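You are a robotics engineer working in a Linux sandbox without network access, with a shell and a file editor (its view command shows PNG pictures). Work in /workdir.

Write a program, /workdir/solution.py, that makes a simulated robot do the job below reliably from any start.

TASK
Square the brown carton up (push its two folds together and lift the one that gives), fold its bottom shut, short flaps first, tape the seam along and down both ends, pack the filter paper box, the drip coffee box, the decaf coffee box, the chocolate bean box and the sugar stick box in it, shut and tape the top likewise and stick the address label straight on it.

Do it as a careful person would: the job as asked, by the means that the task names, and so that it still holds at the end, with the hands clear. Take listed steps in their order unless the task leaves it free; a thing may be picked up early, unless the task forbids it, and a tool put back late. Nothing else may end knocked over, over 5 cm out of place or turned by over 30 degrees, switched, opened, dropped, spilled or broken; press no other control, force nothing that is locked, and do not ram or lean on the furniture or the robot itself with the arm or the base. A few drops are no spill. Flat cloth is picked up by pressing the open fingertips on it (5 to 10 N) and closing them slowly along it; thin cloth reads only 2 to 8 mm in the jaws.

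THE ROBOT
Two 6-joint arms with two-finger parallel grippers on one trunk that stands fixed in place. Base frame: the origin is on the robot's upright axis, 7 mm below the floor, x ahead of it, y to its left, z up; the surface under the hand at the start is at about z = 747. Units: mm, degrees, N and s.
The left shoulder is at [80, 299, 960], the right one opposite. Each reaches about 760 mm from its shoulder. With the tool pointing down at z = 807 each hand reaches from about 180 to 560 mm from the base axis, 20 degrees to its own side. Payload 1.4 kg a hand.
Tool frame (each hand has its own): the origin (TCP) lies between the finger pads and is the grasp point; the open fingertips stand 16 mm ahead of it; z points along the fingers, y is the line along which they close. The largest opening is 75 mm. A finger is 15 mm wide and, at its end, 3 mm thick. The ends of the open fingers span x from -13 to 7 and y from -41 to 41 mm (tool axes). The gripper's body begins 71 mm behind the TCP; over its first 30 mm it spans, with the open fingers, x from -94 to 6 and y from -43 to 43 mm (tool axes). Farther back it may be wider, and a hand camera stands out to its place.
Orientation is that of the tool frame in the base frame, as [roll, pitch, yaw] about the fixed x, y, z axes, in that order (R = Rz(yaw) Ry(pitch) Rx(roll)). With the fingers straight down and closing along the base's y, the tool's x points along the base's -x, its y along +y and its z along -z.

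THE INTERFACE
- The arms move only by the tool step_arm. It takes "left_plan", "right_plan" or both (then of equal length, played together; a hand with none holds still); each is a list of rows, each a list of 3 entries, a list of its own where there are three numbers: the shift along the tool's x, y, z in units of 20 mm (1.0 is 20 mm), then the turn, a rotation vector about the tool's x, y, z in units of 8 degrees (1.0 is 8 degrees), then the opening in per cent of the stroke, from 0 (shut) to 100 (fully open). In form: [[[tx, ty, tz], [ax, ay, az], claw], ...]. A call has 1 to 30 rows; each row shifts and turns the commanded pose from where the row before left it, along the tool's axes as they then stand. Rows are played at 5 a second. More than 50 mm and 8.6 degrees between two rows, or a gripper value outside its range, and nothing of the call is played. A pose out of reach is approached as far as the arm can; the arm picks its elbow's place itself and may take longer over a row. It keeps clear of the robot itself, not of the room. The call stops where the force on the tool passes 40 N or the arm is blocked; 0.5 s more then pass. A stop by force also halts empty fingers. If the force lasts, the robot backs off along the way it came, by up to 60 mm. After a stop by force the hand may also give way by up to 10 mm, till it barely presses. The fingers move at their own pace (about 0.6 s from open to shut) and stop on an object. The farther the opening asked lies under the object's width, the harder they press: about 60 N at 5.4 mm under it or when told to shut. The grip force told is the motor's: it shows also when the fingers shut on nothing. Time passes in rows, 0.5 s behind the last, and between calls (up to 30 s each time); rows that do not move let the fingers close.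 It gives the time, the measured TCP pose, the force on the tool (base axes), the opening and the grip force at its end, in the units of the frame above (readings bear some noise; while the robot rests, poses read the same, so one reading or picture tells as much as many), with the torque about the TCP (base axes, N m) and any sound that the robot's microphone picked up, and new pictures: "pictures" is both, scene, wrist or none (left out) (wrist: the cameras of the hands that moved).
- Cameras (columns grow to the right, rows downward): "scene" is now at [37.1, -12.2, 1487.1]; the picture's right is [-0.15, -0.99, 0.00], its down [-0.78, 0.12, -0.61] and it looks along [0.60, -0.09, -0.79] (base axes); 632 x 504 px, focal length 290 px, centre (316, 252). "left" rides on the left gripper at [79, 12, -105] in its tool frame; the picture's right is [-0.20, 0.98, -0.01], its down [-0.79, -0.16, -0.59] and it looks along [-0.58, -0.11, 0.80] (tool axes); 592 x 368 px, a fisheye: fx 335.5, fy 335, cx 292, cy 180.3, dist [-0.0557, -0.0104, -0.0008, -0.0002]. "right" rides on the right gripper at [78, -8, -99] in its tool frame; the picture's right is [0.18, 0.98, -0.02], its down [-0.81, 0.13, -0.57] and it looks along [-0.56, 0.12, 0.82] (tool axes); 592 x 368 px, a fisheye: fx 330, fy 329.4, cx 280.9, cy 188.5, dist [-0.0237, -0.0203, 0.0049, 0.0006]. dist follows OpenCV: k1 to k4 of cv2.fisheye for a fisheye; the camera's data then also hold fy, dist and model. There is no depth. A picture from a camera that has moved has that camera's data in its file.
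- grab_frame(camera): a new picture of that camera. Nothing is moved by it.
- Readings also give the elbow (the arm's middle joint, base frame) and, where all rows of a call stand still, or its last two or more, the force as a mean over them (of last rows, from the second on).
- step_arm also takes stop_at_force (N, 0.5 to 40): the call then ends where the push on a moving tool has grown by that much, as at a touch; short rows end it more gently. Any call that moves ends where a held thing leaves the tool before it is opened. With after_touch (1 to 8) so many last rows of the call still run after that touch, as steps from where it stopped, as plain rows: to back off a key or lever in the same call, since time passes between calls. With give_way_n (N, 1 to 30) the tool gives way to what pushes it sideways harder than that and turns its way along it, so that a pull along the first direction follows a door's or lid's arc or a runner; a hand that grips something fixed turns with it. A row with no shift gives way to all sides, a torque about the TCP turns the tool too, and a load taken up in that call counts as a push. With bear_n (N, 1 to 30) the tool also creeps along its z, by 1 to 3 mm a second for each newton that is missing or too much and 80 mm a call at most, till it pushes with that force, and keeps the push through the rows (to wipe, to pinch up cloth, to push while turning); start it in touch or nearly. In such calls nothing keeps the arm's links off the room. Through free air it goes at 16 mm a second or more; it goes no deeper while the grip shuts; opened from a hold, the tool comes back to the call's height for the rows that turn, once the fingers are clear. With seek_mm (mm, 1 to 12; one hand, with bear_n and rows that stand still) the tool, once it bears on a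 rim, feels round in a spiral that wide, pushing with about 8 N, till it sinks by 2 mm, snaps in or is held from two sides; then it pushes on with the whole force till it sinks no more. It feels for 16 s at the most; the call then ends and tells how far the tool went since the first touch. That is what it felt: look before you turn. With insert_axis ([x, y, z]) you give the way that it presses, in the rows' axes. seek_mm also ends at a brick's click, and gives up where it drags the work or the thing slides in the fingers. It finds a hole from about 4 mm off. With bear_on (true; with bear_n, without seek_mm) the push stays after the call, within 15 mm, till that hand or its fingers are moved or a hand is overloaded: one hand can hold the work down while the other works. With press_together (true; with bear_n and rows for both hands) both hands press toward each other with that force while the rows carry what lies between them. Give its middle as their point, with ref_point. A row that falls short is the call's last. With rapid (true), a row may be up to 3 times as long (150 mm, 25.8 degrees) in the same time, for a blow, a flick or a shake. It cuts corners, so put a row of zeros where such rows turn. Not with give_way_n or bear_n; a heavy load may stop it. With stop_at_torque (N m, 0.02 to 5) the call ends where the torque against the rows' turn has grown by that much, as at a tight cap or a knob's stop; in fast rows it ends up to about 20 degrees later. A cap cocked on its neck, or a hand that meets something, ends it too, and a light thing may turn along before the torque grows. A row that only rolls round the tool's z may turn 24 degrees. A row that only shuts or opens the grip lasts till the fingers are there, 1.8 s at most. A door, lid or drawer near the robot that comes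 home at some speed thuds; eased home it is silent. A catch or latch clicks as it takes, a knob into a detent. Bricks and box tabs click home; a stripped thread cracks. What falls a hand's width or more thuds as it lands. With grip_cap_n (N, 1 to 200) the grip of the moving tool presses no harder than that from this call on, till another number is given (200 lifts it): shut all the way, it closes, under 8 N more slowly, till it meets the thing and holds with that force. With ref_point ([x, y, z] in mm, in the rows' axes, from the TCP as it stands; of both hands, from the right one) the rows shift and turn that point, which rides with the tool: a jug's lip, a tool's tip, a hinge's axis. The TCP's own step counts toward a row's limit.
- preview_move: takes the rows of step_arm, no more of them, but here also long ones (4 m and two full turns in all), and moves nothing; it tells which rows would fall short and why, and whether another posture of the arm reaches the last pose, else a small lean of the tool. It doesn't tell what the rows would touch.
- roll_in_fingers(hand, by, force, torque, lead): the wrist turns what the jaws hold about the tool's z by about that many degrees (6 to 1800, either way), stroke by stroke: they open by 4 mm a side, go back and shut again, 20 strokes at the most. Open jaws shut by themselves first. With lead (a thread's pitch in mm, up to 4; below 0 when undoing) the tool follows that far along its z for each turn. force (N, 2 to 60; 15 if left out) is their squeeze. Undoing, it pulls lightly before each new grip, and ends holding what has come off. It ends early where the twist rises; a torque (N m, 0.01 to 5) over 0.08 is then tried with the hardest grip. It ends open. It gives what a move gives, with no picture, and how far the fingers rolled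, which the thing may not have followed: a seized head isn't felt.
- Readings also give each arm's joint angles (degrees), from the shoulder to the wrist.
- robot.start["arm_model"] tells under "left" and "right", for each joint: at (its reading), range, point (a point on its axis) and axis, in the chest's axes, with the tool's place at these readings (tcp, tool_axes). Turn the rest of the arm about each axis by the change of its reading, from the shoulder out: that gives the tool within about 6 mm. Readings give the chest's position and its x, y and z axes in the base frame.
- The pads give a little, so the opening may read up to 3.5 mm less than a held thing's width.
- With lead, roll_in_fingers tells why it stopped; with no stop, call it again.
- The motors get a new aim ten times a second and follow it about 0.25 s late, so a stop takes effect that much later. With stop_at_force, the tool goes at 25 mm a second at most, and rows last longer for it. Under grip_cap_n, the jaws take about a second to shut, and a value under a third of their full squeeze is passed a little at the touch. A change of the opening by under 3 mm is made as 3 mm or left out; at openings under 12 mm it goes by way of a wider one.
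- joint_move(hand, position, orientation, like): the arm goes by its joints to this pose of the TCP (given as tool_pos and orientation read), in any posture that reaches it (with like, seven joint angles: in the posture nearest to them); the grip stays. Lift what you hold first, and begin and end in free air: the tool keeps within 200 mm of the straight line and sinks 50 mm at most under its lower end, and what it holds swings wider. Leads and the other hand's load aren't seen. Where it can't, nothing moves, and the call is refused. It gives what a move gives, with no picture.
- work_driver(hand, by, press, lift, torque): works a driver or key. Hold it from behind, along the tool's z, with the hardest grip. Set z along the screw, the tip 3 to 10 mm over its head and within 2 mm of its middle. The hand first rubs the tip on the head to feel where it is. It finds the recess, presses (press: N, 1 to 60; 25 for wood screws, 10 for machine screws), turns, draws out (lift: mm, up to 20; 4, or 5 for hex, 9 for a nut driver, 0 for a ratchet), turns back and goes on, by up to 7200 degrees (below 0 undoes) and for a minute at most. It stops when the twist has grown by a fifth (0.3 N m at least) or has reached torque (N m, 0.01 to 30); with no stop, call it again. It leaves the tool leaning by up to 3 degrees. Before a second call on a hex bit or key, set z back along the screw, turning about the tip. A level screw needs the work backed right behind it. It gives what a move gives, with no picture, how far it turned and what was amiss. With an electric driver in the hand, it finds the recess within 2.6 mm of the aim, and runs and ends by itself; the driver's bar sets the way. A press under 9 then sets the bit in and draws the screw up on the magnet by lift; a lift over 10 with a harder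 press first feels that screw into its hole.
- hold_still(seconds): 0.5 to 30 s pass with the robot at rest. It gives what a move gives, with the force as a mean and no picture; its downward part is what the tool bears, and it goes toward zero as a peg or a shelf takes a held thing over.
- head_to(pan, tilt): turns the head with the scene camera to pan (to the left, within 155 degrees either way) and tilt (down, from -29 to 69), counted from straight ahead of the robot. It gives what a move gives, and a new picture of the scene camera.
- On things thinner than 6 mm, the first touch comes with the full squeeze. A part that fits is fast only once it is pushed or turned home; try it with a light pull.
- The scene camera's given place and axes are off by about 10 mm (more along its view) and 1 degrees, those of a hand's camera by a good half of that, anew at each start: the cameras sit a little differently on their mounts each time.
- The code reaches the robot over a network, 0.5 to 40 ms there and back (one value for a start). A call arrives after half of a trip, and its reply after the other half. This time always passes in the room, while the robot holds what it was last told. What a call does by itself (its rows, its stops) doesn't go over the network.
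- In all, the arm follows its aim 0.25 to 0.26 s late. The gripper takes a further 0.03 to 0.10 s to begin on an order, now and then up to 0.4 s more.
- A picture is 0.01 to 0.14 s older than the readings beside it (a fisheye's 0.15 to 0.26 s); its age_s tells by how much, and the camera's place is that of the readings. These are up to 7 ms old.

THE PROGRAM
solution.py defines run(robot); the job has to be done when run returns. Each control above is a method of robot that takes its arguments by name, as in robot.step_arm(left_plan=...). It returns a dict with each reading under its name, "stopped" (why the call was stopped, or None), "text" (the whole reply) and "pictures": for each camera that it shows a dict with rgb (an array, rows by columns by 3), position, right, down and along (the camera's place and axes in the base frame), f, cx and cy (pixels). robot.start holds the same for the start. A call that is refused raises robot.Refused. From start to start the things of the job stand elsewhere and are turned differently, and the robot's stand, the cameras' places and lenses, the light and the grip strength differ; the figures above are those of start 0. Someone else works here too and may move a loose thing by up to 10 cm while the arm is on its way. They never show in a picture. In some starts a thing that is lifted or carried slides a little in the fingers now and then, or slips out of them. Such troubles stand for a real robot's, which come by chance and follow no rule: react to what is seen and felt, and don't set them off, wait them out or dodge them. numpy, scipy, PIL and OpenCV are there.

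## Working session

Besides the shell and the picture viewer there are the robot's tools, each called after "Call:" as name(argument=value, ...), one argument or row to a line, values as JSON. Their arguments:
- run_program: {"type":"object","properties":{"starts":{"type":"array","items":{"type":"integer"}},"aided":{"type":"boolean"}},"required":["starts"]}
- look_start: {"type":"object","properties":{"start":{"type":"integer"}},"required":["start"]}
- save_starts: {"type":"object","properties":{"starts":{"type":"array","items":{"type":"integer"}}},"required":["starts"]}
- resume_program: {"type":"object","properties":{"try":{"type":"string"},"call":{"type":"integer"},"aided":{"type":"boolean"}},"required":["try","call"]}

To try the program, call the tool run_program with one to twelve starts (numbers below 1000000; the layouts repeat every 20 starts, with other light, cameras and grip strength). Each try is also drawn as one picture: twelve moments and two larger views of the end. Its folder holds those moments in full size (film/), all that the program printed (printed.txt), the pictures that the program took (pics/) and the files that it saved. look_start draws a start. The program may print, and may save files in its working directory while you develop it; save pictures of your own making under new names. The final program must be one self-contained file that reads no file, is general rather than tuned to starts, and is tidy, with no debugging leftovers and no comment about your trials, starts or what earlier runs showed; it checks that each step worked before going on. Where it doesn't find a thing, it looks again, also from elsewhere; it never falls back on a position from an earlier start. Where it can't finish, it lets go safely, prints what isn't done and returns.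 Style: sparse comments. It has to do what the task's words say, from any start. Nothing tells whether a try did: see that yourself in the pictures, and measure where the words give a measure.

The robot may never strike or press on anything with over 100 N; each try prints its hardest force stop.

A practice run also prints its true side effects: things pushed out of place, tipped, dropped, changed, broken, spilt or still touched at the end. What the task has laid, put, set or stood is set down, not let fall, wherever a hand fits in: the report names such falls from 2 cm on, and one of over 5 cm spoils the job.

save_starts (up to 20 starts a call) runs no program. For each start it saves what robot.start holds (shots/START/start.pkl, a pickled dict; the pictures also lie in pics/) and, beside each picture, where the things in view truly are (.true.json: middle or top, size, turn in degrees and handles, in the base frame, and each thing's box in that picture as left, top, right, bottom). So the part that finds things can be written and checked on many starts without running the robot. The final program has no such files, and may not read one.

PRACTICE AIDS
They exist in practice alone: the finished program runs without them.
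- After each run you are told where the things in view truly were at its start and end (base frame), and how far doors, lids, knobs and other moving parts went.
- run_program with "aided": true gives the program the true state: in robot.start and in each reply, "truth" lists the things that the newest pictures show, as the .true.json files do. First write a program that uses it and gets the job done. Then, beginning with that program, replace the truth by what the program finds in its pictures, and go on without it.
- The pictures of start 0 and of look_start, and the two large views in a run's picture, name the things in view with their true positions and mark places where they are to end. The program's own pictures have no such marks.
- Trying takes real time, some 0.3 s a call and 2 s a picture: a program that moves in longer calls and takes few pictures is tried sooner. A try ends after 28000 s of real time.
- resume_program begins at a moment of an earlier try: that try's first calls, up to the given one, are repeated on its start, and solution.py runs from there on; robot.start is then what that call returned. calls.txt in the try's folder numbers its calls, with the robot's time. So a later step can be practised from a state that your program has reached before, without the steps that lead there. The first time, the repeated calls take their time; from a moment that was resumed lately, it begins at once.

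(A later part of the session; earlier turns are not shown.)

```bash
cd /workdir && cat src/rig.py src/plan.py src/things.py
```

```text
class Trouble(Exception):
    pass


def reading(reply, hand):
    R = Rotation.from_euler("xyz", reply[hand + "_orientation"], degrees=True).as_matrix()
    return FOOTING[hand] @ pose(reply[hand + "_tool_pos"], R)


def gap(A, B):
    return np.linalg.norm(B[:3, 3] - A[:3, 3]), np.linalg.norm(logr(A[:3, :3].T @ B[:3, :3]))


def nudge(a):
    return pose(a[:3], rotv(a[3:6]))


DOWN = axes((0, 0, -1), x=(-1, 0, 0))
STIFFNESS = np.radians([80.0, 80.0, 80.0, 10.0, 10.0, 10.0])
FRICTION = vec(0.33, 0.85, 0.6, 0.55, 0.55, 0.6)
SAG = vec(0, 0.1, 0.02, 0.35, 0.4, 0.3)
BACKLASH = vec(0.17, 0.04, 0, 0.04, 0.07, 0.05)
STROKE = 75.0


def droop(hand, q):
    weight = vec(0, 0, -10)
    lever = chain(hand, q)[-1][:3, :3] @ vec(-0.035, 0, -0.1)
    return SAG * (jacobian(hand, q).T @ np.r_[weight, np.cross(lever, weight)])


class Arm:
    """One arm: its calibration, and what it was last told."""

    def __init__(self, hand, reply):
        self.hand = hand
        self.mount = inv(reading(reply, hand)) @ View(reply["pictures"][hand]).T
        self.sent = reading(reply, hand)
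        self.q = solve_arm(hand, self.sent)[0]
        self.heading = np.zeros(6)
        self.trim = np.zeros(6)
        self.push = np.zeros(6)
        self.load = (0.0, np.zeros(3))
        self.width = min(STROKE, reply[hand + "_opening"])

    def true_pose(self, q):
        return chain(self.hand, q + ZERO[self.hand] + droop(self.hand, q) - BACKLASH * self.heading)[-1]

    @property
    def aim(self):
        return chain(self.hand, self.q + ZERO[self.hand] + droop(self.hand, self.q))[-1]

    def motor_angles(self, T):
        q, margin = solve_arm(self.hand, T)
        if margin < -0.5:
            raise Trouble("the %s hand cannot reach %s" % (self.hand, T[:3, 3].round()))
        return q - ZERO[self.hand] - droop(self.hand, q)

    def strain(self, q, T, push):
        lift = self.load[0] * UP
        return jacobian(self.hand, q).T @ (push + np.r_[lift, np.cross(T[:3, :3] @ self.load[1] / 1000, lift)]) / STIFFNESS

    def strained(self, goal):
        q = solve_arm(self.hand, goal.T)[0]
        return q + self.strain(q, goal.T, goal.push) - ZERO[self.hand]

    def rows(self, T, width, push):
        """Rows toward true pose T, led so as to beat the joints' friction and to push as asked."""
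        q = self.motor_angles(T)
        self.heading = np.clip(self.heading + 5 * (q - self.q), -1, 1)
        self.trim *= np.exp(-np.abs(q - self.q) / 3)
        self.q, self.width, self.push = q, width, push
        lead = (FRICTION + BACKLASH) * self.heading + self.trim + self.strain(q, T, push)
        q = np.clip(q + lead, LIMITS[:, 0] + 0.3, LIMITS[:, 1] - 0.3)
        q[2] = max(q[2], FORE_BEND + 8)
        return chain(self.hand, q)[-1]


class Rig:
    def __init__(self, robot):
        self.robot = robot
        self.last = robot.start
        self.arms = {h: Arm(h, robot.start) for h in HANDS}
        self.head, self.gaze = np.eye(4), None
        self.white = {}
        self.heard = []

    def call(self, name, **kw):
        reply = getattr(self.robot, name)(**kw)
        for line in reply["text"].splitlines():
            if line.startswith("heard: "):
                self.heard += line[7:].split(", ")
        if "left_tool_pos" in reply:
            self.last = reply
        return reply

    def joints(self, hand):
        return solve_arm(hand, reading(self.last, hand))[0]

    def at(self, hand):
        return self.arms[hand].true_pose(self.joints(hand))

    def aim(self, hand):
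        return self.arms[hand].aim

    def opening(self, hand):
        return self.last[hand + "_opening"]

    def play(self, paths, **kw):
        """paths: for each hand a list of (true pose, opening in mm, wrench), all of one length."""
        goals = {h: [(self.arms[h].rows(*step), step[1]) for step in path] for h, path in paths.items()}
        marks = {h: [(self.arms[h].sent, None)] for h in paths}
        for i in range(len(next(iter(paths.values())))):
            spans = [gap(marks[h][-1][0], goals[h][i][0]) for h in paths]
            n = max(1, math.ceil(max(max(d / 49, a / 8.4) for d, a in spans)))
            for h in paths:
                A, (B, width) = marks[h][-1][0], goals[h][i]
                marks[h] += [(blend(A, B, (k + 1) / n), width) for k in range(n)]
        total = len(next(iter(marks.values()))) - 1
        size = math.ceil(total / math.ceil(total / 30))
        for first in range(0, total, size):
            plans = {}
            for h in paths:
                part = marks[h][first:first + size + 1]
                steps = [(inv(A) @ B, width) for (A, _), (B, width) in zip(part, part[1:])]
                plans[h + "_plan"] = [[(D[:3, 3] / 20).tolist(), (logr(D[:3, :3]) / 8).tolist(),
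                                       float(np.clip(100 * width / STROKE, 0, 100))] for D, width in steps]
                self.arms[h].sent = part[-1][0]
            try:
                reply = self.call("step_arm", **plans, **kw)
            except self.robot.Refused as refusal:
                reply = {"stopped": str(refusal)}
            if reply["stopped"] or "out of reach" in reply["text"]:
                for h in paths:
                    self.resync(h)
                raise Trouble(reply["stopped"] or "an arm fell short of its goal")

    def resync(self, hand):
        arm = self.arms[hand]
        arm.sent, arm.q = reading(self.last, hand), self.joints(hand)
        arm.trim, arm.push = np.zeros(6), np.zeros(6)
        try:
            self.call("joint_move", hand=hand, position=list(self.last[hand + "_tool_pos"]),
                      orientation=list(self.last[hand + "_orientation"]), like=list(self.last[hand + "_joint angles"]))
        except self.robot.Refused as refusal:
            print("The %s arm keeps its last aim: %s" % (hand, refusal))

    def leg(self, hand, A, B, speed, joints):
        d, a = gap(A, B)
        n = max(1, math.ceil(max(5 * d / speed, a / min(7.5, max(2.5, speed / 12)))))
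        if not joints:
            return n, lambda s: blend(A, B, s)
        qa, qb = solve_arm(hand, A)[0], solve_arm(hand, B)[0]
        return math.ceil(1.1 * n), lambda s: chain(hand, qa + s * (qb - qa))[-1]

    def move(self, goals, speed=150, joints=False, dwell=0, **kw):
        """goals: for each hand a list of Goal; the hands pass their goals together."""
        goals = {h: [g if isinstance(g, Goal) else Goal(g) for g in (G if isinstance(G, list) else [G])]
                 for h, G in goals.items()}
        now = {h: (self.aim(h), self.arms[h].width, self.arms[h].push) for h in goals}
        paths = {h: [] for h in goals}
        for i in range(max(map(len, goals.values()))):
            stage = {h: G[min(i, len(G) - 1)] for h, G in goals.items()}
            pace = min([g.speed for g in stage.values() if g.speed] or [speed])
            for h, g in stage.items():
                self.arms[h].motor_angles(g.T)
            legs = {h: self.leg(h, now[h][0], g.T, pace, joints) for h, g in stage.items()}
            n = max([k for k, _ in legs.values()]
                    + [math.ceil(np.linalg.norm((g.push - now[h][2])[:3]) / 4) for h, g in stage.items()])
            for h, g in stage.items():
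                _, width, push = now[h]
                width = width if g.width is None else g.width
                paths[h] += [(legs[h][1](s), width, push + s * (g.push - push)) for s in np.arange(1, n + 1) / n]
                now[h] = (g.T, width, g.push)
        for h, path in paths.items():
            path += path[-1:] * dwell
            for T, _, _ in path:
                if solve_arm(h, T)[1] < -0.5:
                    raise Trouble("the %s hand cannot pass %s" % (h, T[:3, 3].round()))
        return self.play(paths, **kw)

    def go(self, hand, T, width=None, push=None, **kw):
        return self.move({hand: Goal(T, width, push)}, **kw)

    def grip(self, hand, width, **kw):
        arm = self.arms[hand]
        return self.play({hand: [(arm.aim, width, arm.push)] * (8 if kw else 4)}, **kw)

    def settle(self, *hands, within=1.2, tries=3):
        for _ in range(tries):
            off = [h for h in hands if gap(self.at(h), self.aim(h))[0] > within]
            if not off:
                break
            for h in off:
                arm = self.arms[h]
                error = arm.q + BACKLASH * arm.heading - self.joints(h)
                far = np.abs(error) > 0.1
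                flip = far & (np.sign(error) * arm.heading < 0.9)
                arm.trim = np.clip(np.where(flip, 0, arm.trim + 0.8 * error * far), -2, 2)
                arm.heading = np.where(far, np.sign(error), arm.heading)
            self.play({h: [(self.aim(h), self.arms[h].width, self.arms[h].push)] for h in off})

    def look(self, camera="scene", gaze=(0, 56)):
        if camera == "scene" and gaze != self.gaze:
            self.call("head_to", pan=gaze[0], tilt=gaze[1])
            self.gaze = gaze
        view = View(self.call("grab_frame", camera=camera)["pictures"][camera])
        view.camera, view.white = camera, self.white.get(camera)
        if camera == "scene":
            view.given = view.T
            view.T = view.T @ self.head
        else:
            view.q, view.heading = self.joints(camera), self.arms[camera].heading.copy()
            view.T = self.at(camera) @ self.arms[camera].mount
        view.hands = {h: (solve_arm(h, self.at(h))[0], self.opening(h)) for h in HANDS}
        return view


class Goal:
    """A true tool pose, an opening, and a force (base axes) to exert at a point (tool axes)."""

    def __init__(self, T, width=None, push=None, speed=None, at=(0, 0, 14)):
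        self.T, self.width, self.speed = T, width, speed
        self.push = np.zeros(6) if push is None else np.r_[push, np.cross(T[:3, :3] @ at / 1000, push)]


NOTHING = np.zeros((0, 4))


class Block:
    def __init__(self, T, size):
        self.T, self.size = T, np.asarray(size, float)

    def corners(self):
        return apply(self.T, (np.indices((2, 2, 2)).reshape(3, 8).T - 0.5) * self.size)

    def balls(self, step=35):
        grid = np.meshgrid(*[np.linspace(-s / 2, s / 2, 2 + int(s / step)) for s in self.size])
        return np.c_[apply(self.T, np.reshape(grid, (3, -1)).T), np.zeros(grid[0].size)]


class Solids:
    """Blocks and balls to keep clear of."""

    def __init__(self, blocks, balls=NOTHING):
        self.blocks, self.balls = list(blocks), balls
        self.axes = np.hstack([np.zeros((3, 0))] + [b.T[:3, :3] for b in blocks])
        self.middle = np.ravel([b.T[:3, 3] @ b.T[:3, :3] for b in blocks])
        self.half = np.ravel([b.size / 2 for b in blocks])

    def gaps(self, balls):
        near = np.full(len(balls), 1e3)
        if self.blocks:
            d = (np.abs(balls[:, :3] @ self.axes - self.middle) - self.half).reshape(len(balls), -1, 3)
            near = (np.sqrt((np.maximum(d, 0) ** 2).sum(2)) + np.minimum(d.max(2), 0)).min(1)
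        if len(self.balls):
            near = np.minimum(near, (cdist(balls[:, :3], self.balls[:, :3]) - self.balls[:, 3]).min(1))
        return near - balls[:, 3]

    def room(self, balls):
        return self.gaps(balls).min()


FINGER = np.array([[5, -14, 2], [-2, -14, 2], [5, -5, 2.5], [-9, -5, 2.5], [4, 5, 3], [-19, 5, 3], [3, 20, 4],
                   [-14, 20, 4], [-32, 20, 4], [0, 38, 7], [-25, 38, 7], [-50, 40, 7], [-6, 58, 13], [-30, 58, 13],
                   [-58, 58, 13], [-85, 61, 12]], float)
PALM = np.array([[x, y, -79, 11] for x in (-4, -44, -84) for y in (-33, 0, 33)]
                + [[-44, 0, -z, 31] for z in (105, 135, 166)]
                + [[-83, 0, -100, 14], [15, 0, -122, 9], [50, 0, -122, 9], [87, 0, -114, 24]], float)
PLATE = Block(pose((-60, 0, 880)), (420, 820, 24))
TRUNK = [Block(PLATE.T, PLATE.size + (38, 28, 36)), Block(pose((-20, 0, 1200)), (80, 80, 700)), Block(pose((-60, 0, 700)), (446, 820, 360))]


def moved(T, balls):
    return np.column_stack([apply(T, balls[:, :3]), balls[:, 3]])


def hand_balls(width):
    """Balls that fill a hand, from the fingertips back."""
    x, h, r = np.repeat(FINGER, 2, axis=0).T
    return np.vstack([np.c_[x, np.resize([1, -1], len(x)) * (width / 2 + r), -h, r], PALM])


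def arm_balls(hand, q, tool_balls, whole=False):
    shoulder, elbow, wrist, knuckle, T = chain(hand, q)
    plane = rz(-side(hand) * q[0])
    motor = knuckle + 0.15 * (wrist - knuckle) - np.outer((52, 76), plane @ ry(q[1] + q[2] + q[3])[:, 0])
    fore = wrist + np.outer((0, 0.2, 0.4, 0.6, 0.8), elbow - 60 * plane @ ry(q[1] + q[2])[:, 0] - wrist)
    upper = elbow + np.outer((0, 0.25, 0.5, 0.72, 0.94, 1.15), shoulder - elbow)
    links = np.column_stack([np.vstack([motor, fore, upper]), (34, 34, 38, 35, 35, 44, 48, 50, 44, 44, 46, 46, 46)])
    return np.vstack([moved(T, tool_balls), links if whole else links[:-3]])


def ease(hand, T, tool_balls, solids):
    """How far (mm) a pose is from the joints' limits, from the solids and from the arm's own root."""
    q, margin = solve_arm(hand, T)
    if margin < 0:
        return margin - 100
    balls = arm_balls(hand, q, tool_balls, whole=True)
    return min(3 * margin, solids.room(balls[:-3]), Solids([], balls[-6:]).room(balls[:len(tool_balls)]))


def search(score, low, high, enough=np.inf, samples=300, seeds=()):
    """The best score within the bounds, and where: random samples, then hill climbing from the best."""
    dice = np.random.default_rng(0)
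    low, high = np.array(low, float), np.array(high, float)
    starts = [np.array(s, float) for s in seeds] + list(dice.uniform(low, high, (samples, len(low))))
    found = []
    for best, v in sorted(((score(v), v) for v in starts), key=lambda o: -o[0])[:4]:
        for step in 0.15 * np.geomspace(1, 0.05, 40 * len(low)):
            if best >= enough:
                return best, v
            u = np.clip(v + dice.normal(0, step * (high - low)) * (dice.random(len(low)) < 0.6), low, high)
            value = score(u)
            if value > best:
                best, v = value, u
        found.append((best, v))
    return max(found, key=lambda o: o[0])


def best_of(options, score, enough):
    """The first option that scores enough, else the best one."""
    tried = []
    for option in options:
        tried.append((score(option), option))
        if tried[-1][0] >= enough:
            break
    return max(tried, key=lambda o: o[0])[1]


def route(hand, a, b, tool_balls, solids, margin=25):
    """Joint-space way from a to b that keeps clear; near its ends it may be as tight as they are."""
    ends = [(chain(hand, q)[-1], solids.room(arm_balls(hand, q, tool_balls)) - 2) for q in (a, b)]
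    weights = vec(1.3, 1.3, 1, 0.8, 0.7, 0.6)

    def free(p, q):
        n = 2 + int(np.abs((q - p) * weights).max() / 2.5)
        for s in sorted(np.linspace(0, 1, n), key=lambda s: abs(s - 0.5)):
            T = chain(hand, p + s * (q - p))[-1]
            need = min([margin] + [c + 0.15 * np.dot(gap(T, E), (1, 2)) for E, c in ends])
            balls = arm_balls(hand, p + s * (q - p), tool_balls, whole=True)
            if solids.room(balls[:-3]) < need or Solids([], balls[-6:]).room(balls[:len(tool_balls)]) < 0:
                return False
        return True

    if free(a, b):
        return [b]
    dice = np.random.default_rng(0)
    low, high = np.maximum(LIMITS[:, 0], (-70, -45, 30, -80, 0, -118)) + 4, LIMITS[:, 1] - 4
    trees = [[[a]], [[b]]]
    for attempt in range(900):
        near, far = trees[attempt % 2], trees[1 - attempt % 2]
        stem = near[dice.integers(len(near)) if attempt > 20 else 0]
        q = stem[-1] + dice.choice((0.3, 1, 1)) * (dice.uniform(0, 0.5) * (far[0][0] - stem[-1])
                                                   + dice.normal((0, -6, -4, 0, 0, 0), 12))
        if dice.random() < 0.35:
            q = solve_arm(hand, raised(chain(hand, stem[-1])[-1] @ nudge(dice.normal(0, 6, 6)), dice.uniform(10, 150)))[0]
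        q = np.clip(q, low, high)
        if not free(stem[-1], q):
            continue
        near.append(stem + [q])
        for twig in sorted(far, key=lambda t: np.linalg.norm((t[-1] - q) * weights))[:2]:
            if free(q, twig[-1]):
                way = (near[-1] + twig[::-1])[::-1 if attempt % 2 else 1]
                short, i = [], 0
                while i < len(way) - 1:
                    i = next(j for j in range(len(way) - 1, i, -1) if j == i + 1 or free(way[i], way[j]))
                    short.append(way[i])
                return short
    if margin > 5:
        return route(hand, a, b, tool_balls, solids, margin / 2.3)
    raise Trouble("the %s arm finds no free way" % hand)


def tip(p, R):
    """The tool pose that has the fingertips at p."""
    return pose(p, R) @ pose((0, 0, -16))


def raised(T, z):
    return pose((0, 0, z)) @ T


def slant(bearing, tilt, spin):
    """Tool axes: fingers down, the camera turned by spin from the robot's side, then tipped toward a bearing."""
    return rz(bearing) @ ry(-tilt) @ rz(spin - bearing) @ DOWN


def heading(T):
    return math.degrees(math.atan2(T[1, 0], T[0, 0]))


class Cell(Rig):
    """The robot among the things that it knows of."""

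    def __init__(self, robot):
        super().__init__(robot)
        self.table, self.edges = None, None
        self.blocks = {"trunk": TRUNK}
        self.held = {h: NOTHING for h in HANDS}
        self.holding = {h: None for h in HANDS}
        self.flat = self.carton = self.card_light = self.gun_home = self.gun_grip = self.label = self.taken_at = self.doubted = None
        self.packed, self.label_style, self.label_laid = [], None, False

    def solids(self, *skip, beside=None):
        blocks = [b for name, group in self.blocks.items() if name not in skip for b in group]
        if beside is None:
            return Solids(blocks)
        h = other(beside)
        balls = arm_balls(h, solve_arm(h, self.at(h))[0], self.tool_balls(h), whole=True)
        told = moved(FOOTING[beside], self.told_balls(h, Goal(self.aim(h), push=self.arms[h].push[:3])))
        return Solids(blocks, np.vstack([balls + (0, 0, 0, 8), told + (0, 0, 0, 15)]))

    def told_balls(self, hand, goal):
        """Where the robot's own guard against collisions takes the arm to be."""
        return moved(inv(FOOTING[hand]), arm_balls(hand, self.arms[hand].strained(goal), PALM, whole=True))

    def apart(self, stage, balls=PALM):
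        """The room between the two arms at these goals."""
        left, right = (arm_balls(h, solve_arm(h, stage[h].T)[0], balls, whole=True) for h in HANDS)
        told = [self.told_balls(h, stage[h]) for h in HANDS]
        return min(1.5 * Solids([], left).room(right), Solids([], told[0]).room(told[1]) - 25)

    def inland(self, points):
        """How far these points lie inside the table's edges."""
        return -(points[..., :2] @ self.edges[:, :2].T + self.edges[:, 2]).max(-1)

    def tool_balls(self, hand, width=0):
        return np.vstack([hand_balls(max(self.opening(hand), width)), self.held[hand]])

    def hold(self, hand, name=None, balls=NOTHING, weight=0.0, middle=(0, 0, 0)):
        self.holding[hand], self.held[hand], self.arms[hand].load = name, balls, (weight, np.array(middle, float))

    def travel(self, hand, T, width=None, speed=200, **kw):
        self.arms[hand].motor_angles(T)
        way = route(hand, solve_arm(hand, self.aim(hand))[0], solve_arm(hand, T)[0], self.tool_balls(hand, width or 0),
                    self.solids(beside=hand))
        return self.move({hand: [Goal(chain(hand, q)[-1], width) for q in way]}, joints=True, speed=speed, **kw)

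    def rest(self, *hands):
        for h in hands or HANDS:
            T = chain(h, vec(*PARK))[-1]
            if not self.holding[h] and gap(T, self.aim(h))[0] > 15:
                self.travel(h, T)


LONG, WIDE, HIGH, FLAP, BOARD = 227.0, 157.0, 101.0, 76.0, 3.5


class Carton:
    """The squared carton. place: on the table under its middle, y along it; turns: quarter rolls about y;
    flaps: how far the short and long ones are folded, at the bottom and at the top."""

    def __init__(self, place, turns=0, flaps=None, shear=0.0):
        self.place, self.turns, self.shear = place, turns, shear
        self.flaps = np.array([[90 * (turns > 1)] * 2, [0, 0]] if flaps is None else flaps, float)

    def at(self, place, turns=0):
        return Carton(place, self.turns + turns, self.flaps, self.shear)

    @property
    def ends(self):
        """How far it reaches along its own axis, at the bottom and at the top."""
        return vec(-1, 1) * (HIGH / 2 + np.maximum(FLAP * np.cos(np.radians(self.flaps.min(1))), BOARD))

    @property
    def height(self):
        return (WIDE / 2, HIGH / 2 + FLAP, WIDE / 2, HIGH / 2 + 2)[self.turns]

    @property
    def body(self):
        return self.place @ pose((0, 0, self.height), ry(90 * self.turns + 90))

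    @property
    def rim(self):
        return pose(self.body[:3, 3] + (0, 0, HIGH / 2 + 1), self.place[:3, :3])

    @property
    def block(self):
        low, high = self.ends
        return Block(self.body @ pose((0, 0, (low + high) / 2)), (WIDE + 2, LONG + 6, high - low))

    def hinge(self, bearing):
        """The frame of the flap's hinge that lies this way from the middle: x outward, z up."""
        reach, drop = ((WIDE - BOARD) / 2, 0) if bearing % 180 == 0 else ((LONG - BOARD) / 2, 4)
        return self.rim @ pose(rz(bearing) @ vec(reach, 0, -drop), rz(bearing))

    def shaft(self):
        """All that lies outside the open carton's walls and upright flaps."""
        return [Block(self.hinge(a) @ pose((150 - BOARD / 2, 0, FLAP - 100)), (300, 800, 200)) for a in (0, 90, 180, 270)]

    def parts(self):
        corners = Block(np.eye(4), (WIDE, LONG, HIGH)).corners()
        parts = [corners]
        for end, angles in zip((-1, 1), np.radians(self.flaps)):
            for axis, angle in zip((1, 0), angles):
                for s in (-1, 1):
                    edge = corners[(corners[:, 2] * end > 0) & (corners[:, axis] * s > 0)]
                    parts.append(np.vstack([edge, edge + FLAP * (end * math.cos(angle) * UP - s * math.sin(angle) * np.eye(3)[axis])]))
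        skewed = self.body.copy()
        skewed[:3, 0] = skewed[:3, :3] @ rz(self.shear)[:, 0]
        return [apply(skewed, p) for p in parts]

    def lid(self):
        """The faces that look upward."""
        parts, end = self.parts(), self.turns // 2
        if self.turns % 2:
            return parts[3 + 4 * end:5 + 4 * end] * int(self.flaps[end, 1] > 40)
        corners = np.vstack(parts)
        return [corners[corners[:, 2] > corners[:, 2].max() - 5]]


ROLLER, ROLLER_RADIUS = vec(140, -47, 0), 12.0
GUN_WEIGHT, GUN_MIDDLE = 4.6, vec(18, -3, -5)
GUN_BALLS = np.array([[x, -18, 0, 18] for x in range(-140, -20, 25)]
                     + [[31 + 35 * math.cos(a), 12 + 35 * math.sin(a), 0, 32] for a in np.arange(0, 6.28, 0.8)]
                     + [[110, -30, 0, 28], [140, -47, 15, 14], [140, -47, -15, 14]], float)


def gun_blocks(G):
    parts = ((-90, -18, -5), (135, 24, 40)), ((31, 8, 0), (112, 112, 58)), ((115, -35, 0), (80, 50, 58))
    return [Block(G @ pose(middle), size) for middle, size in parts]


BOXES = {"filter paper box": vec(100, 55, 28), "drip coffee box": vec(95, 52, 40), "decaf coffee box": vec(95, 52, 40),
         "chocolate bean box": vec(75, 48, 34), "sugar stick box": vec(85, 40, 30)}
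LABEL, FEEDER = vec(100, 76, 0), vec(118, 120, 75)
RING = np.array([[math.cos(a), math.sin(a), 0] for a in np.linspace(0, 2 * math.pi, 24, endpoint=False)])


def gun_parts(G, view):
    """The red handle, the red face of the hub that shows in this view, and the roll."""
    face = math.copysign(27, apply(inv(G), view.T[:3, 3])[2])
    roll = np.vstack([55 * RING + (32, 11, z) for z in (-25, 25)])
    return [Block(G @ pose((-88, -18, 0)), (129, 18.5, 27)).corners(), apply(G, 35.5 * RING + (32, 11, face)), apply(G, roll)]


def flat_block(flat):
    return Block(flat @ pose((0, -75, 5)), (253, 372, 10))


def sheet_block(foot):
    return Block(foot @ pose((0, 0, 0), ry(28)) @ pose((2, 0, 148)), (4, 420, 297))


def feeder_blocks(label):
    return [Block(label @ pose((33, 0, -FEEDER[2] / 2)), FEEDER), Block(label, LABEL + (0, 0, 4))]
```

```bash
cd /workdir && cat src/boxes.py src/fold.py
```

```text
# Across, along and above the table, in the carton: one at its left end, two side by side at its right, two on top.
SLOTS = dict(zip(BOXES, ((0, 53, 7), (-15, -55, 7), (17, -55, 7), (0, 45, 35), (14, -50, 47))))
SQUEEZE = dict(zip(BOXES, (11, 20, 20, 20, 20)))
WEIGHTS = dict(zip(BOXES, (0.5, 2, 2, 1.5, 1.2)))


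def box_grip(size, along, pitch, flip=0):
    return pose((0, 0, 0), rz(180 * (flip > 0))) @ pose((along, 0, max(21 - size[2] / 2, size[2] / 2 - 13)), ry(-pitch) @ DOWN)


def packed_block(carton, name):
    x, y, z = SLOTS[name]
    return Block(carton.place @ pose((-48 if name == "drip coffee box" else x, y, z + BOXES[name][2] / 2), rz(90)), BOXES[name])


def way_in(carton, name, roll, side_mid, shift, lean_mid, lean_top):
    """Poses of a box from above the carton down to its slot."""
    (x, y, z), size = SLOTS[name], BOXES[name]
    z += size[2] / 2 + size[1] / 2 * abs(math.sin(math.radians(roll)))
    top = HIGH + FLAP + 28 + size[2] / 2
    marks, keys = (z + 15, (z + top) / 2, top), np.transpose([(x, y, roll), (side_mid, y + shift, lean_mid), (0, y + shift, lean_top)])
    steps = [[np.interp(h, marks, key) for key in keys] + [h] for h in np.r_[np.linspace(top, z + 15, 7), z]]
    return [carton.place @ pose((x, y, h), ry(-lean) @ rz(-90)) for x, y, lean, h in steps]


def packing_plan(cell, carton, name, reach=lambda along, pitch: np.inf):
    size, balls = BOXES[name], hand_balls(BOXES[name][1] + 4)
    packed = [packed_block(carton, n) for n in list(BOXES)[:list(BOXES).index(name)]]
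    solids, shaft = Solids(carton.shaft() + packed + cell.blocks["table"]), Solids(carton.shaft())
    corners = Block(np.eye(4), size).balls(200)

    def score(v):
        value, grip = reach(*v[:2]), box_grip(size, *v[:2])
        for B, slack, mouth in zip(way_in(carton, name, *v[2:])[::-1], (6, 6, 4, 2, 0, 0, 0, 0), (9, 9, 6, 3, 0, -3, -3, 0)):
            if value > -40:
                value = min(value, ease("left", B @ grip, balls, solids) + slack, shaft.room(moved(B, corners)) + mouth)
        return value - abs(v[2]) / 8 - abs(v[0]) * WEIGHTS[name] / 30

    x, end = SLOTS[name][0], size[0] / 2 - 11
    seeds = [(along, pitch, 0, x / 2, -SLOTS[name][1] / 7, 0, 10) for along, pitch in ((10, 42), (-25, 15), (end, -6))]
    value, v = search(score, (-end, -25, -16, -30, -15, -15, -15), (end, 48, 16, 30, 15, 15, 30), 14, 100, seeds)
    return value, v[:2], way_in(carton, name, *v[2:])


def canted(B, roll):
    """A box tipped on one long edge, as it is held when the hand leans to the side."""
    return B @ pose((0, 0, 30 * abs(math.sin(math.radians(roll)))), rx(roll))


def grasp_ease(cell, hand, name, more=()):
    """A measure of how well the hand gets at this box when it lies at B."""
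    size, solids = cell.blocks[name][0].size, Solids(cell.solids(name, "table").blocks + list(more))
    balls = hand_balls(size[1] + 18)

    def measure(B, along, pitch, flip, roll=0):
        T = canted(B, roll) @ box_grip(size, along, pitch, flip)
        value = ease(hand, T, balls, solids)
        return (value if value < -100 else min(value, ease(hand, raised(T, 50), balls, solids))) - abs(roll) / 4

    return measure


GRASPS = (-26, -25, -1, -12), (26, 48, 1, 12)


def best_grasp(measure, B):
    return search(lambda v: measure(B, *v), *GRASPS, 12, 80)


def take_box(cell, hand, name, along, pitch, flip, roll=0):
    B, size = cell.blocks[name][0].T, cell.blocks[name][0].size
    grip = box_grip(size, along, pitch, flip)
    cell.travel(hand, raised(canted(B, roll) @ grip, 50), size[1] + 20)
    cell.settle(hand)
    confirm_box(cell, hand, name)
    T = cell.taken_at = canted(B, roll) @ grip
    cell.move({hand: [raised(T, 35), raised(T, 2)]}, speed=50)
    cell.dry_width = size[1]
    cell.grip(hand, 0, grip_cap_n=SQUEEZE[name])
    if abs(cell.opening(hand) - size[1]) > 5:
        let_go(cell, hand, size[1] + 20)
        raise Trouble("the %s hand missed the %s" % (hand, name))
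    del cell.blocks[name]
    cell.hold(hand, name, Block(inv(grip), size).balls(), WEIGHTS[name], inv(grip)[:3, 3])
    cell.go(hand, raised(T, 50), speed=60)
    bstate(cell, name, cell.at(hand) @ inv(grip), hand)


def let_go(cell, hand, width):
    cell.hold(hand)
    cell.grip(hand, width)
    cell.go(hand, raised(cell.aim(hand), 50), speed=80)


def shift_box(cell, name, zone):
    """Sets a box down clear of the zone, where the left hand can take it as packing needs."""
    B, size, plans = cell.blocks[name][0].T, cell.blocks[name][0].size, []
    carton = Carton(spot(cell, *BENCH), 3)
    grasp, later = packing_plan(cell, carton, name)[1], grasp_ease(cell, "left", name, [carton.block])
    others, zone = cell.solids(name, "table"), Solids(zone)

    def place(v):
        return raised(spot(cell, *v[-3:]), size[2] / 2)

    def fit(v):
        outline = Block(place(v), size).balls(25)
        return min(others.room(outline) - 15, zone.room(outline) + 8, cell.inland(outline).min() - 5, later(place(v), *grasp, 0))

    spots = [(x, y, yaw) for x in range(240, 640, 50) for y in range(280, 640, 50) for yaw in range(-100, 101, 25)]
    spots = sorted(spots, key=fit)[-40:]
    for hand in HANDS:
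        measure = grasp_ease(cell, hand, name)

        def score(v):
            value = measure(B, *v[:4])
            return value if value < -100 else min(value + 6, measure(place(v), *v[:2], *v[4:6]), fit(v))

        value, first = best_grasp(measure, B)
        if value > -3:
            seeds = [np.r_[first, flip, 0, s] for s in spots for flip in (-1, 1)]
            plans.append(search(score, GRASPS[0] + (-1, -8, 200, 150, -130), GRASPS[1] + (1, 8, 660, 640, 130), 14, 0, seeds) + (hand,))
    value, v, hand = max(plans, key=lambda plan: plan[0], default=(-1, None, None))
    if value < 3:
        return False
    note('shift', name, hand, round(value), v.round())
    take_box(cell, hand, name, *v[:4])
    T = canted(place(v), v[5]) @ box_grip(size, *v[:2], v[4])
    cell.travel(hand, raised(T, 50), speed=150)
    cell.go(hand, T, speed=40, dwell=1)
    let_go(cell, hand, size[1] + 18)
    cell.blocks[name] = [Block(place(v), size)]
    bstate(cell, name, place(v))
    return True


def pushed(block, point, normal, length):
    """Where a box slides to when a smooth finger pushes square onto its side at this point."""
    B, spread = block.T, np.sum(block.size[:2] ** 2) / 4.5
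    finger, step = apply(B, point), -length / 8 * B[:3, :3] @ normal
    for i in range(8):
        n = B[:3, :3] @ normal
        lever = np.cross(finger + i * step - B[:3, 3], n)[2]
        turn = step @ n / (spread + lever ** 2)
        B = pose(B[:3, 3] + turn * spread * n, rz(math.degrees(turn * lever)) @ B[:3, :3])
        yield B


def fetch_box(cell, name):
    """Hooks a box that is out of reach, or hemmed in, and draws it to a better place."""
    block, fist = cell.blocks[name][0], hand_balls(0)
    outline, own = Block(np.eye(4), block.size).balls(25), Solids([block])
    solids, others = cell.solids(name), cell.solids(name, "table")
    tight, bearing = min(10, others.room(moved(block.T, outline)) - 2), math.degrees(math.atan2(*(block.T[:3, 3] - foot("left"))[1::-1]))

    def worth(B):
        way = B[:2, 3] - foot("left")[:2]
        far, reach = np.linalg.norm(way), min(545 + 140 * abs(unit(way) @ B[:2, 0]), 665)
        return -max(far - reach, 260 - far, 0) - max(far - 640, 0) + 2 * min(others.room(moved(B, outline)) - 25, 0)

    def stroke(v):
        face, R = rz(90 * int(v[0])), rz(bearing) @ slant(*v[2:])
        point = face @ (np.abs(face.T @ block.size) * (0.5, 0.6 * (v[0] % 1 - 0.5), 0.5))
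        touch = tip(apply(block.T, point) - 12 * R[:, 2] / R[2, 2], R)
        return [pose(s * block.T[:3, :3] @ face[:, 0]) @ touch for s in (24, 4 - v[1])], list(pushed(block, point, face[:, 0], v[1]))

    def score(v):
        (first, last), places = stroke(v)
        clear = min([0, own.room(moved(first, fist)) - 4]
                    + [ease("left", raised(T, z), fist, solids) - 2 for T in (first, last) for z in (0, 30)])
        if clear < -90:
            return 10 * clear
        clear = min([clear, cell.inland(moved(places[-1], outline)).min() - 10] + [others.room(moved(B, outline)) - tight for B in places])
        return 10 * clear + worth(places[-1]) - v[1] / 10 - v[3] / 20 - max(gap(block.T, places[-1])[1] - 25, 0)

    seeds = list(itertools.product(np.arange(0.25, 4, 0.5), [30], (-20, 0, 20), (20, 45, 58), (-90, 90)))
    value, v = search(score, (0, 5, -50, 5, -125), (3.999, 60, 50, 66, 125), samples=200, seeds=seeds)
    (first, last), places = stroke(v)
    note('fetch', name, round(worth(block.T)), round(value), v.round(1), places[-1][:2, 3].round(), round(heading(places[-1])))
    if value < worth(block.T) + 3:
        return False
    cell.travel("left", raised(first, 30), 0)
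    cell.settle("left")
    confirm_box(cell, "left", name)
    back = blend(last, first, 12 / (20 + v[1]))
    cell.move({"left": [first, Goal(last, push=WEIGHTS[name] * unit(last[:3, 3] - first[:3, 3]) / 2), back, raised(back, 35)]}, speed=40)
    cell.blocks[name] = [Block(places[-1], block.size)]
    bstate(cell, name, places[-1])
    return True


def clear_boxes(cell, zone, urgent=None):
    """Moves the boxes out of the zone, and those that the standing carton would put out of reach."""
    standing = [Carton(spot(cell, *BENCH), 3).block]

    def in_the_way(name, zone):
        return Solids(zone).room(cell.blocks[name][0].balls(25)) < -8

    def awkward(name):
        return best_grasp(grasp_ease(cell, "left", name, standing), cell.blocks[name][0].T)[0] < 3

    for _ in range(16):
        see_boxes(cell)
        waiting = sorted((n for n in BOXES if in_the_way(n, zone) or awkward(n)), key=lambda n: cell.blocks[n][0].T[0, 3])
        stuck = [n for n in waiting if not urgent or in_the_way(n, urgent)]
        if not any(shift_box(cell, n, zone) for n in waiting) and not any(fetch_box(cell, n) for n in stuck):
            break
    note('left', [(n[:5], in_the_way(n, zone)) for n in waiting])


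def backstop(cell, y, beside):
    """The right fist against the carton's near wall, clear of the left hand at these poses, and the pose before it."""
    fist, solids, body = hand_balls(0), cell.solids("carton"), Solids([cell.carton.block])

    def poses(v):
        return [cell.carton.place @ tip((-WIDE / 2 - off, y, 60), slant(*v)) for off in (3, 28)]

    def score(v):
        apart = [cell.apart({"left": Goal(L), "right": Goal(poses(v)[0])}) for L in beside]
        return min(10 * body.room(moved(poses(v)[0], fist[8:])), *apart, *(ease("right", T, fist, solids) for T in poses(v)))

    value, v = search(score, (10, 40, -180), (70, 85, 180), 25, 60)
    note('stop', round(value), v)
    return poses(v)


def shove_box(cell, name):
    """Pushes a packed box against the near wall, to make room beside it, while the other hand keeps the carton from sliding."""
    carton, (x, y, z), size = cell.carton, SLOTS[name], BOXES[name]
    fist, solids = hand_balls(0), Solids(carton.shaft())
    first, last = x + size[1] / 2 + 13, size[1] + BOARD + 3 - WIDE / 2

    def way(v):
        marks = (first, z + size[2] + 14, 3), (first, z + 18, 3), (last, z + 14, -v[1]), (last + 12, z + size[2] + 14, -v[1] / 2)
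        return [carton.place @ tip((a, y + v[2], h), ry(-lean) @ rz(-90) @ ry(-v[0]) @ DOWN) for a, h, lean in marks]

    value, v = search(lambda v: min([12] + [ease("left", T, fist, solids) for T in way(v)]) - abs(v[2]) / 2 - abs(v[1] - 10) / 4,
                      (0, 0, -5), (50, 14, 15), 11.5, 60)
    note('shove', round(value), v)
    over, down, home, back = way(v)
    stop, before = backstop(cell, y, (over, home))
    cell.travel("right", before, 0)
    cell.go("right", stop, speed=40)
    cell.move({"left": [Goal(over, 0)] * 3 + [down]}, speed=40)
    show(cell, 'down'); bstate(cell, name, carton.place)
    across = carton.place[:3, 0]
    for force in (2.5, 4, 5.5):
        cell.move({"left": Goal(home, push=-force * across), "right": Goal(stop, push=(force - 1) * across)}, speed=40, dwell=2)
        show(cell, 'shoved'); bstate(cell, name, carton.place)
        if across @ (cell.at("left") - home - cell.at("right") + stop)[:3, 3] < 4:
            break
    cell.move({"left": [home, back], "right": stop}, speed=40)
    cell.go("right", before, speed=60)
    cell.rest("right")


def pack_box(cell, name):
    best = packing_plan(cell, cell.carton, name)[0]
    for _ in range(3):
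        see_boxes(cell)
        B, measure = cell.blocks[name][0].T, grasp_ease(cell, "left", name)
        value, grasp, way = packing_plan(cell, cell.carton, name, lambda *g: 2 + max(measure(B, *g, flip) for flip in (-1, 1)))
        note('pack', name, round(best), grasp, round(value))
        if value > min(best - 2.5, 7) or not (shift_box(cell, name, []) or fetch_box(cell, name)):
            break
    take_box(cell, "left", name, *grasp, max((-1, 1), key=lambda flip: measure(B, *grasp, flip)))
    way = [B @ box_grip(BOXES[name], *grasp) for B in way]
    cell.travel("left", way[0], speed=150)
    cell.settle("left")
    confirm_carton(cell)
    cell.move({"left": way[1:]}, speed=50, dwell=1)
    show(cell, 'in', 'left')
    if cell.at("left")[2, 3] > way[-1][2, 3] + 12:
        cell.move({"left": way[-2::-1]}, speed=70)
        raise Trouble("the %s does not go down into its place" % name)
    cell.hold("left")
    cell.packed.append(name)
    cell.grip("left", BOXES[name][1] + 8)
    if name == "drip coffee box":
        cell.move({"left": way[-2:-5:-1]}, speed=70)
        bstate(cell, name, cell.carton.place)
        shove_box(cell, name)
        way = way[:-2]
    cell.move({"left": way[-2::-1]}, speed=70)
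    bstate(cell, name, cell.carton.place)


SQUARED_AT = (410, 90, 8)


def squaring_stage(flat, v, angle, force=0, off=0, dip=None):
    """Fingertips at the two folds when the carton has opened by angle; the right fold is the one that rises."""
    shift = v[0] * np.interp(angle, (30, 90), (0, 1))
    left = vec(v[1], LONG / 2 - 1.5 + shift + off, np.interp(angle, (20, 45), (0, 3)))
    right = vec(v[1], shift - LONG / 2 - off, 1) + rx(-angle) @ vec(0, -150, 0)
    push = force * flat[:3, :3] @ (unit(left - right) if dip is None else rx(-dip)[:, 1])
    leans = (rx(-35) @ ry(-v[2]) @ rz(v[3]),
             rx(np.interp(angle, (20, 90), (-18, v[4]))) @ ry(-np.interp(angle, (30, 135), v[5:7])) @ rz(v[7]))
    return {h: Goal(flat @ tip(p, R @ DOWN), 0, f) for h, p, R, f in zip(HANDS, (left, right), leans, (-push * (1, 1, 0), push))}


def squaring_plan(cell, flat):
    solids, fist, others = cell.solids("carton", "table"), hand_balls(0), cell.solids("carton", "table", "trunk")
    usual = vec(np.clip(SQUARED_AT[1] - flat[1, 3], -130, 0), 0, 10, 0, -35, 15, 25, 0)

    def score(v):
        stages = [squaring_stage(flat, v, 0, off=13)] + [squaring_stage(flat, v, a) for a in (45, 90, 136)]
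        poses = [(h, s[h].T) for s in stages[:3] for h in HANDS] + [("right", stages[3]["right"].T)]
        poses += [(h, raised(stages[0][h].T, 50)) for h in HANDS]
        value = min([15, cell.apart(stages[2])] + [ease(h, T, fist, solids) for h, T in poses])
        value = min(value, others.room(Carton(flat @ pose((0, v[0], 0))).block.balls(60)) - 20)
        return value - np.dot(np.abs(v - usual), (0.01, 0.08, 0.04, 0.02, 0.06, 0.04, 0.04, 0.04))

    return search(score, (-200, -25, -5, -30, -35, -5, 5, -30), (40, 25, 35, 30, -15, 35, 50, 30), 14.9, 40, [usual])


def squaring_spot(cell):
    """A place for the flat carton with room for a hand between it and the tape gun, turned to suit the right arm."""
    places = (spot(cell, *SQUARED_AT) @ pose((0, y, 0), rz((y - 20) / 12)) for y in range(20, 200, 10))
    return best_of(places, lambda flat: Solids(cell.blocks["gun"]).room(flat_block(flat).balls(20)), 55)


def dragging_touch(cell, hand, places):
    balls, solids = hand_balls(40)[8:], cell.solids("carton")
    usual = vec(0, 110 * side(hand) - 75, -20 * side(hand), 10)

    def touch(v):
        return tip((*v[:2], 11), slant(v[2], v[3], v[2])) @ pose((-7, 0, 0))

    def score(v):
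        poses = [raised(P @ touch(v), z) for P in places for z in (0, 30)]
        return min([20, cell.inland(poses[0][:3, 3]) - 10] + [ease(hand, T, balls, solids) for T in poses]) - np.abs(v - usual).sum() / 30

    return touch(search(score, usual - (110, 40, 40, 5), usual + (110, 60, 40, 35), 19, 60, [usual])[1])


def drag_flat(cell, goal, force=8):
    start = cell.flat
    touches = {h: dragging_touch(cell, h, (start, goal)) for h in HANDS}

    def stage(share, z=0, press=0, pull=0):
        return {h: Goal(raised(blend(start, goal, share) @ H, z), 40, pull * unit((goal @ H - start @ H)[:3, 3]) - press * UP)
                for h, H in touches.items()}

    for h in HANDS:
        cell.travel(h, stage(0, 30)[h].T, 40)
    confirm_carton(cell)
    together(cell, [stage(0), stage(0, 0, force)] + [stage(s, 0, force, 0.4 * force) for s in (0, 0.25, 0.5, 0.75, 1)], speed=45, dwell=2)
    show(cell, 'dragged')
    together(cell, [stage(1, 0, force), stage(1), stage(1, 30)], speed=60)
    cell.flat, cell.blocks["carton"] = goal, [flat_block(goal)]


def square_up(cell):
    flat = cell.flat
    value, v = squaring_plan(cell, flat)
    note('square', round(value), v.round())
    if value < -3:
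        raise Trouble("the hands cannot get at the carton's folds")
    start = squaring_stage(flat, v, 0, off=13)
    for h in HANDS:
        cell.travel(h, raised(start[h].T, 50), 0)
    confirm_carton(cell)
    cell.settle(*HANDS)
    cell.move({h: [g.T, Goal(g.T, push=-3 * UP)] for h, g in start.items()}, speed=60, dwell=2)
    floor = {h: cell.at(h)[2, 3] - start[h].T[2, 3] + (h == "right") for h in HANDS}

    def stage(*a, **kw):
        goals = squaring_stage(flat, v, *a, **kw)
        for h in HANDS:
            goals[h].T = raised(goals[h].T, floor[h])
        return goals

    def span_after(*steps):
        together(cell, [stage(*a) for a in steps], speed=35, dwell=2)
        show(cell, 'open')
        return gap(*(cell.at(h) @ pose((0, 0, 16)) for h in HANDS))[0]

    shut = span_after((0, 0), (0, 7), (10, 9), (10, 15))
    for force in (27, 31, 35):
        span_after((10, force))
        d = span_after((15, force - 4), (22, 20), (30, 15)) - shut
        note('  span', d)
        if d < -6:
            break
    else:
        together(cell, [stage(*a) for a in ((10, 9), (0, 7), (0, 0), (0, 0, 13))], speed=35)
        raise Trouble("the carton does not open")
    together(cell, [stage(*a) for a in ((45, 10), (60, 7), (75, 5), (90, 4))], speed=40)
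    cell.move({"right": stage(95, 7, dip=72)["right"]}, dwell=2)
    cell.move({"left": [stage(90, off=3)["left"], raised(stage(90, off=30)["left"].T, 50)]}, speed=60)
    set_carton(cell, Carton(flat @ pose((0, v[0], 0))))
    cell.rest("left")
    cell.move({"right": [stage(*a, dip=75)["right"] for a in ((110, 6), (120, 5), (130, 4.5), (136, 4))]}, speed=40, dwell=50)
    show(cell, 'over', 'right')
    back = [stage(*a, dip=75)["right"] for a in ((125, 2), (110, 1), (100, 0))]
    cell.move({"right": back + [raised(back[-1].T, 35)]}, speed=40)


def spring(angle):
    """The force that it takes to fold a long flap this far; it eases once the crease has broken."""
    return np.interp(angle, (0, 10, 20, 30, 45, 75, 90), (0, 3, 4.5, 6, 6, 5, 6))


def flap_stroke(cell, hand, bearing, touch, width, style, last, usual, low, high, beside=()):
    """A function that gives the goal for pushing a flap at some angle; style(v, angle) turns the hand."""
    hinge, solids, balls = cell.carton.hinge(bearing), cell.solids("carton"), hand_balls(width)

    def goal(v, angle, force=0, deeper=0, lower=0):
        face = hinge @ pose((0, 0, 0), ry(-angle))
        return Goal(tip(apply(face, touch - vec(deeper, 0, lower)), cell.carton.place[:3, :3] @ style(v, angle)), width, -force * face[:3, 0])

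    def score(v):
        room = [ease(hand, goal(v, a).T, balls, solids) for a in np.linspace(-25, last, 5)]
        room += [cell.apart({hand: goal(v, a, spring(a)), other(hand): mate}) + 10 for a, mate in beside]
        return min(25, *room) - np.abs(v - usual).sum() / 10

    value, v = search(score, low, high, 24.9, 20, [usual])
    note('flap', bearing, round(value), v.round())
    if value < 0:
        raise Trouble("the %s hand cannot get at the carton's flap" % hand)
    return lambda *a: goal(v, *a)


def short_stroke(cell, hand, last):
    """While the carton is loose, the hands push a little toward its sharp corners, against its spring."""
    def style(v, angle):
        tilt, lean = np.interp(angle, (45, 110, 170), (81, 35, 12)), np.interp(angle, (35, 110), v[:2])
        return rx(-side(hand) * tilt) @ ry(-lean) @ axes(-UP, x=(0, side(hand), 0)) @ rz(v[2])

    touch = (6, 11 * (cell.carton.turns == 1), 55)
    return flap_stroke(cell, hand, 90 * side(hand), touch, 0, style, last, (16, 12, 0), (5, -5, -20), (21, 14, 20))


def long_strokes(cell):
    """The right hand's two fingertips keep the carton from turning; they are level enough not to skid."""
    def near(v, angle):
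        return ry(-np.interp(angle, (60, 90), v)) @ DOWN

    def far(v, angle):
        return ry(np.interp(angle, (0, 90), v[:2])) @ axes(rx(-v[2]) @ -UP, x=(0, 1, 0)) @ rz(v[3])

    right = flap_stroke(cell, "right", 180, (3, 5, 58), 70, near, 92, (80, 60), (77, 40), (82, 70))
    beside = [(a, right(b, spring(b))) for a, b in ((-18, -18), (25, 25), (70, 92), (92, 92))]
    return right, flap_stroke(cell, "left", 0, (5, 0, 58), 0, far, 92, (-8, 15, 50, 0), (-10, -5, 30, -30), (5, 20, 60, 30), beside)


def push_flaps(cell, strokes, *steps, **kw):
    cell.move({h: [stroke(*step) for step in steps] for h, stroke in strokes.items()}, **kw)


def fold_short_flaps(cell, last):
    strokes = {h: short_stroke(cell, h, last) for h in HANDS}
    for h in HANDS:
        cell.travel(h, strokes[h](-22).T, 0)
    confirm_carton(cell)
    cell.settle(*HANDS)
    push_flaps(cell, strokes, (0,), *[(a, min(5, 1 + a / 25)) for a in np.linspace(15, last, 9)], speed=45, dwell=25)
    show(cell, 'short')
    push_flaps(cell, strokes, (last - 20, 2), *[(a,) for a in np.linspace(last - 45, -25, 5)], speed=70)
    cell.carton.flaps[cell.carton.turns // 2, 0] = min(90, 0.58 * last)
    cell.rest()
    return see_carton(cell)


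def crease(cell, strokes, angles, steady=lambda push: {}):
    """Folds long flaps step by step, harder where one lags: a fingertip that runs ahead slides down to the hinge."""
    extra = dict.fromkeys(strokes, 0.0)
    for angle in angles:
        extra = {h: force / 2 for h, force in extra.items()}
        for _ in range(5):
            goals = {h: stroke(angle, spring(angle) + extra[h]) for h, stroke in strokes.items()}
            cell.move({**goals, **steady(sum(g.push[:3] for g in goals.values()) * (1, 1, 0))}, speed=40, dwell=1)
            lags = {h: unit(g.push[:3]) @ (g.T - cell.at(h))[:3, 3] for h, g in goals.items()}
            show(cell, '>a%d x%s lag%s' % (angle, np.array(list(extra.values())), np.round(list(lags.values()))))
            extra = {h: np.clip(extra[h] + 0.1 * (lags[h] - 2), -1, 4) for h in strokes}
            if max(lags.values()) < 7:
                break


def tuck_short_flaps(cell, near):
    """The short flaps spring up: the left hand's sloping edge holds both down till the near long flap covers them."""
    rim, solids, fist = cell.carton.rim, cell.solids("carton"), hand_balls(0)

    def sole(v, z):
        return rim @ pose((26, 0, z), rz(v[0]) @ ry(-v[1])) @ tip((0, -58, 0), axes(rx(-38.3) @ -UP, x=(0, -1, 0)))

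    value, v = search(lambda v: min([20] + [ease("left", sole(v, z), fist, solids) for z in (0, 95)]) - np.abs(v).sum() / 4,
                      (-12, -5), (12, 8), 19.9, 20, [(0, 0)])
    note('sole', round(value), v)
    cell.travel("left", sole(v, 95), 0)
    confirm_carton(cell)
    cell.settle(*HANDS)
    cell.move({"left": [sole(v, 45), Goal(sole(v, 20), push=-3 * UP), Goal(sole(v, -3), push=-9 * UP)]}, speed=40, dwell=2)
    show(cell, 'sole')
    cell.move({"right": near(0)}, speed=40)
    crease(cell, {"right": near}, (10, 20, 32, 42, 50), lambda push: {"left": Goal(sole(v, -3), push=-9 * UP - 0.6 * push)})
    show(cell, 'near50')
    cell.go("left", sole(v, 95), speed=60)
    show(cell, 'out')


def press_long_flaps(cell, near, far):
    together(cell, [{"right": near(92, 7), "left": far(92, 7)}], dwell=30)
    show(cell, 'long')
    shut = all(cell.at(h)[2, 3] < cell.aim(h)[2, 3] + 18 and gap(cell.at(h), cell.aim(h))[0] < 30 for h in HANDS)
    together(cell, [{"right": near(*a), "left": far(*a)} for a in ((70, 2), (45,), (15,), (-18,))], speed=70)
    if not shut:
        raise Trouble("the long flaps do not fold")
    cell.carton.flaps[cell.carton.turns // 2, 1] = 55
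    set_carton(cell, cell.carton)


def fold_bottom(cell):
    to_bench(cell, FOLDING)
    if cell.carton.flaps[0, 0] < 45:
        if abs(fold_short_flaps(cell, 45).shear) > 7:
            raise Trouble("the carton has gone askew")
        fold_short_flaps(cell, 170)
        to_bench(cell, FOLDING)
    near, far = long_strokes(cell)
    strokes = {"right": near, "left": far}
    for h, stroke in strokes.items():
        cell.travel(h, stroke(-18).T, stroke(-18).width)
    confirm_carton(cell)
    cell.settle(*HANDS)
    push_flaps(cell, strokes, (0,), speed=40)
    crease(cell, strokes, (10, 20, 30, 40, 50, 62, 75))
    press_long_flaps(cell, near, far)


def fold_top(cell):
    to_bench(cell, FOLDING)
    fold_short_flaps(cell, 102)
    near, far = long_strokes(cell)
    cell.travel("right", near(-18).T, near(-18).width)
    tuck_short_flaps(cell, near)
    cell.move({"right": [near(70, spring(70)), near(92, 7), near(92, 12)]}, speed=40)
    cell.travel("left", far(-18).T, 0)
    show(cell, 'near')
    cell.move({"left": far(0)}, speed=40)
    crease(cell, {"left": far}, (10, 20, 32, 45, 60, 75))
    press_long_flaps(cell, near, far)
```

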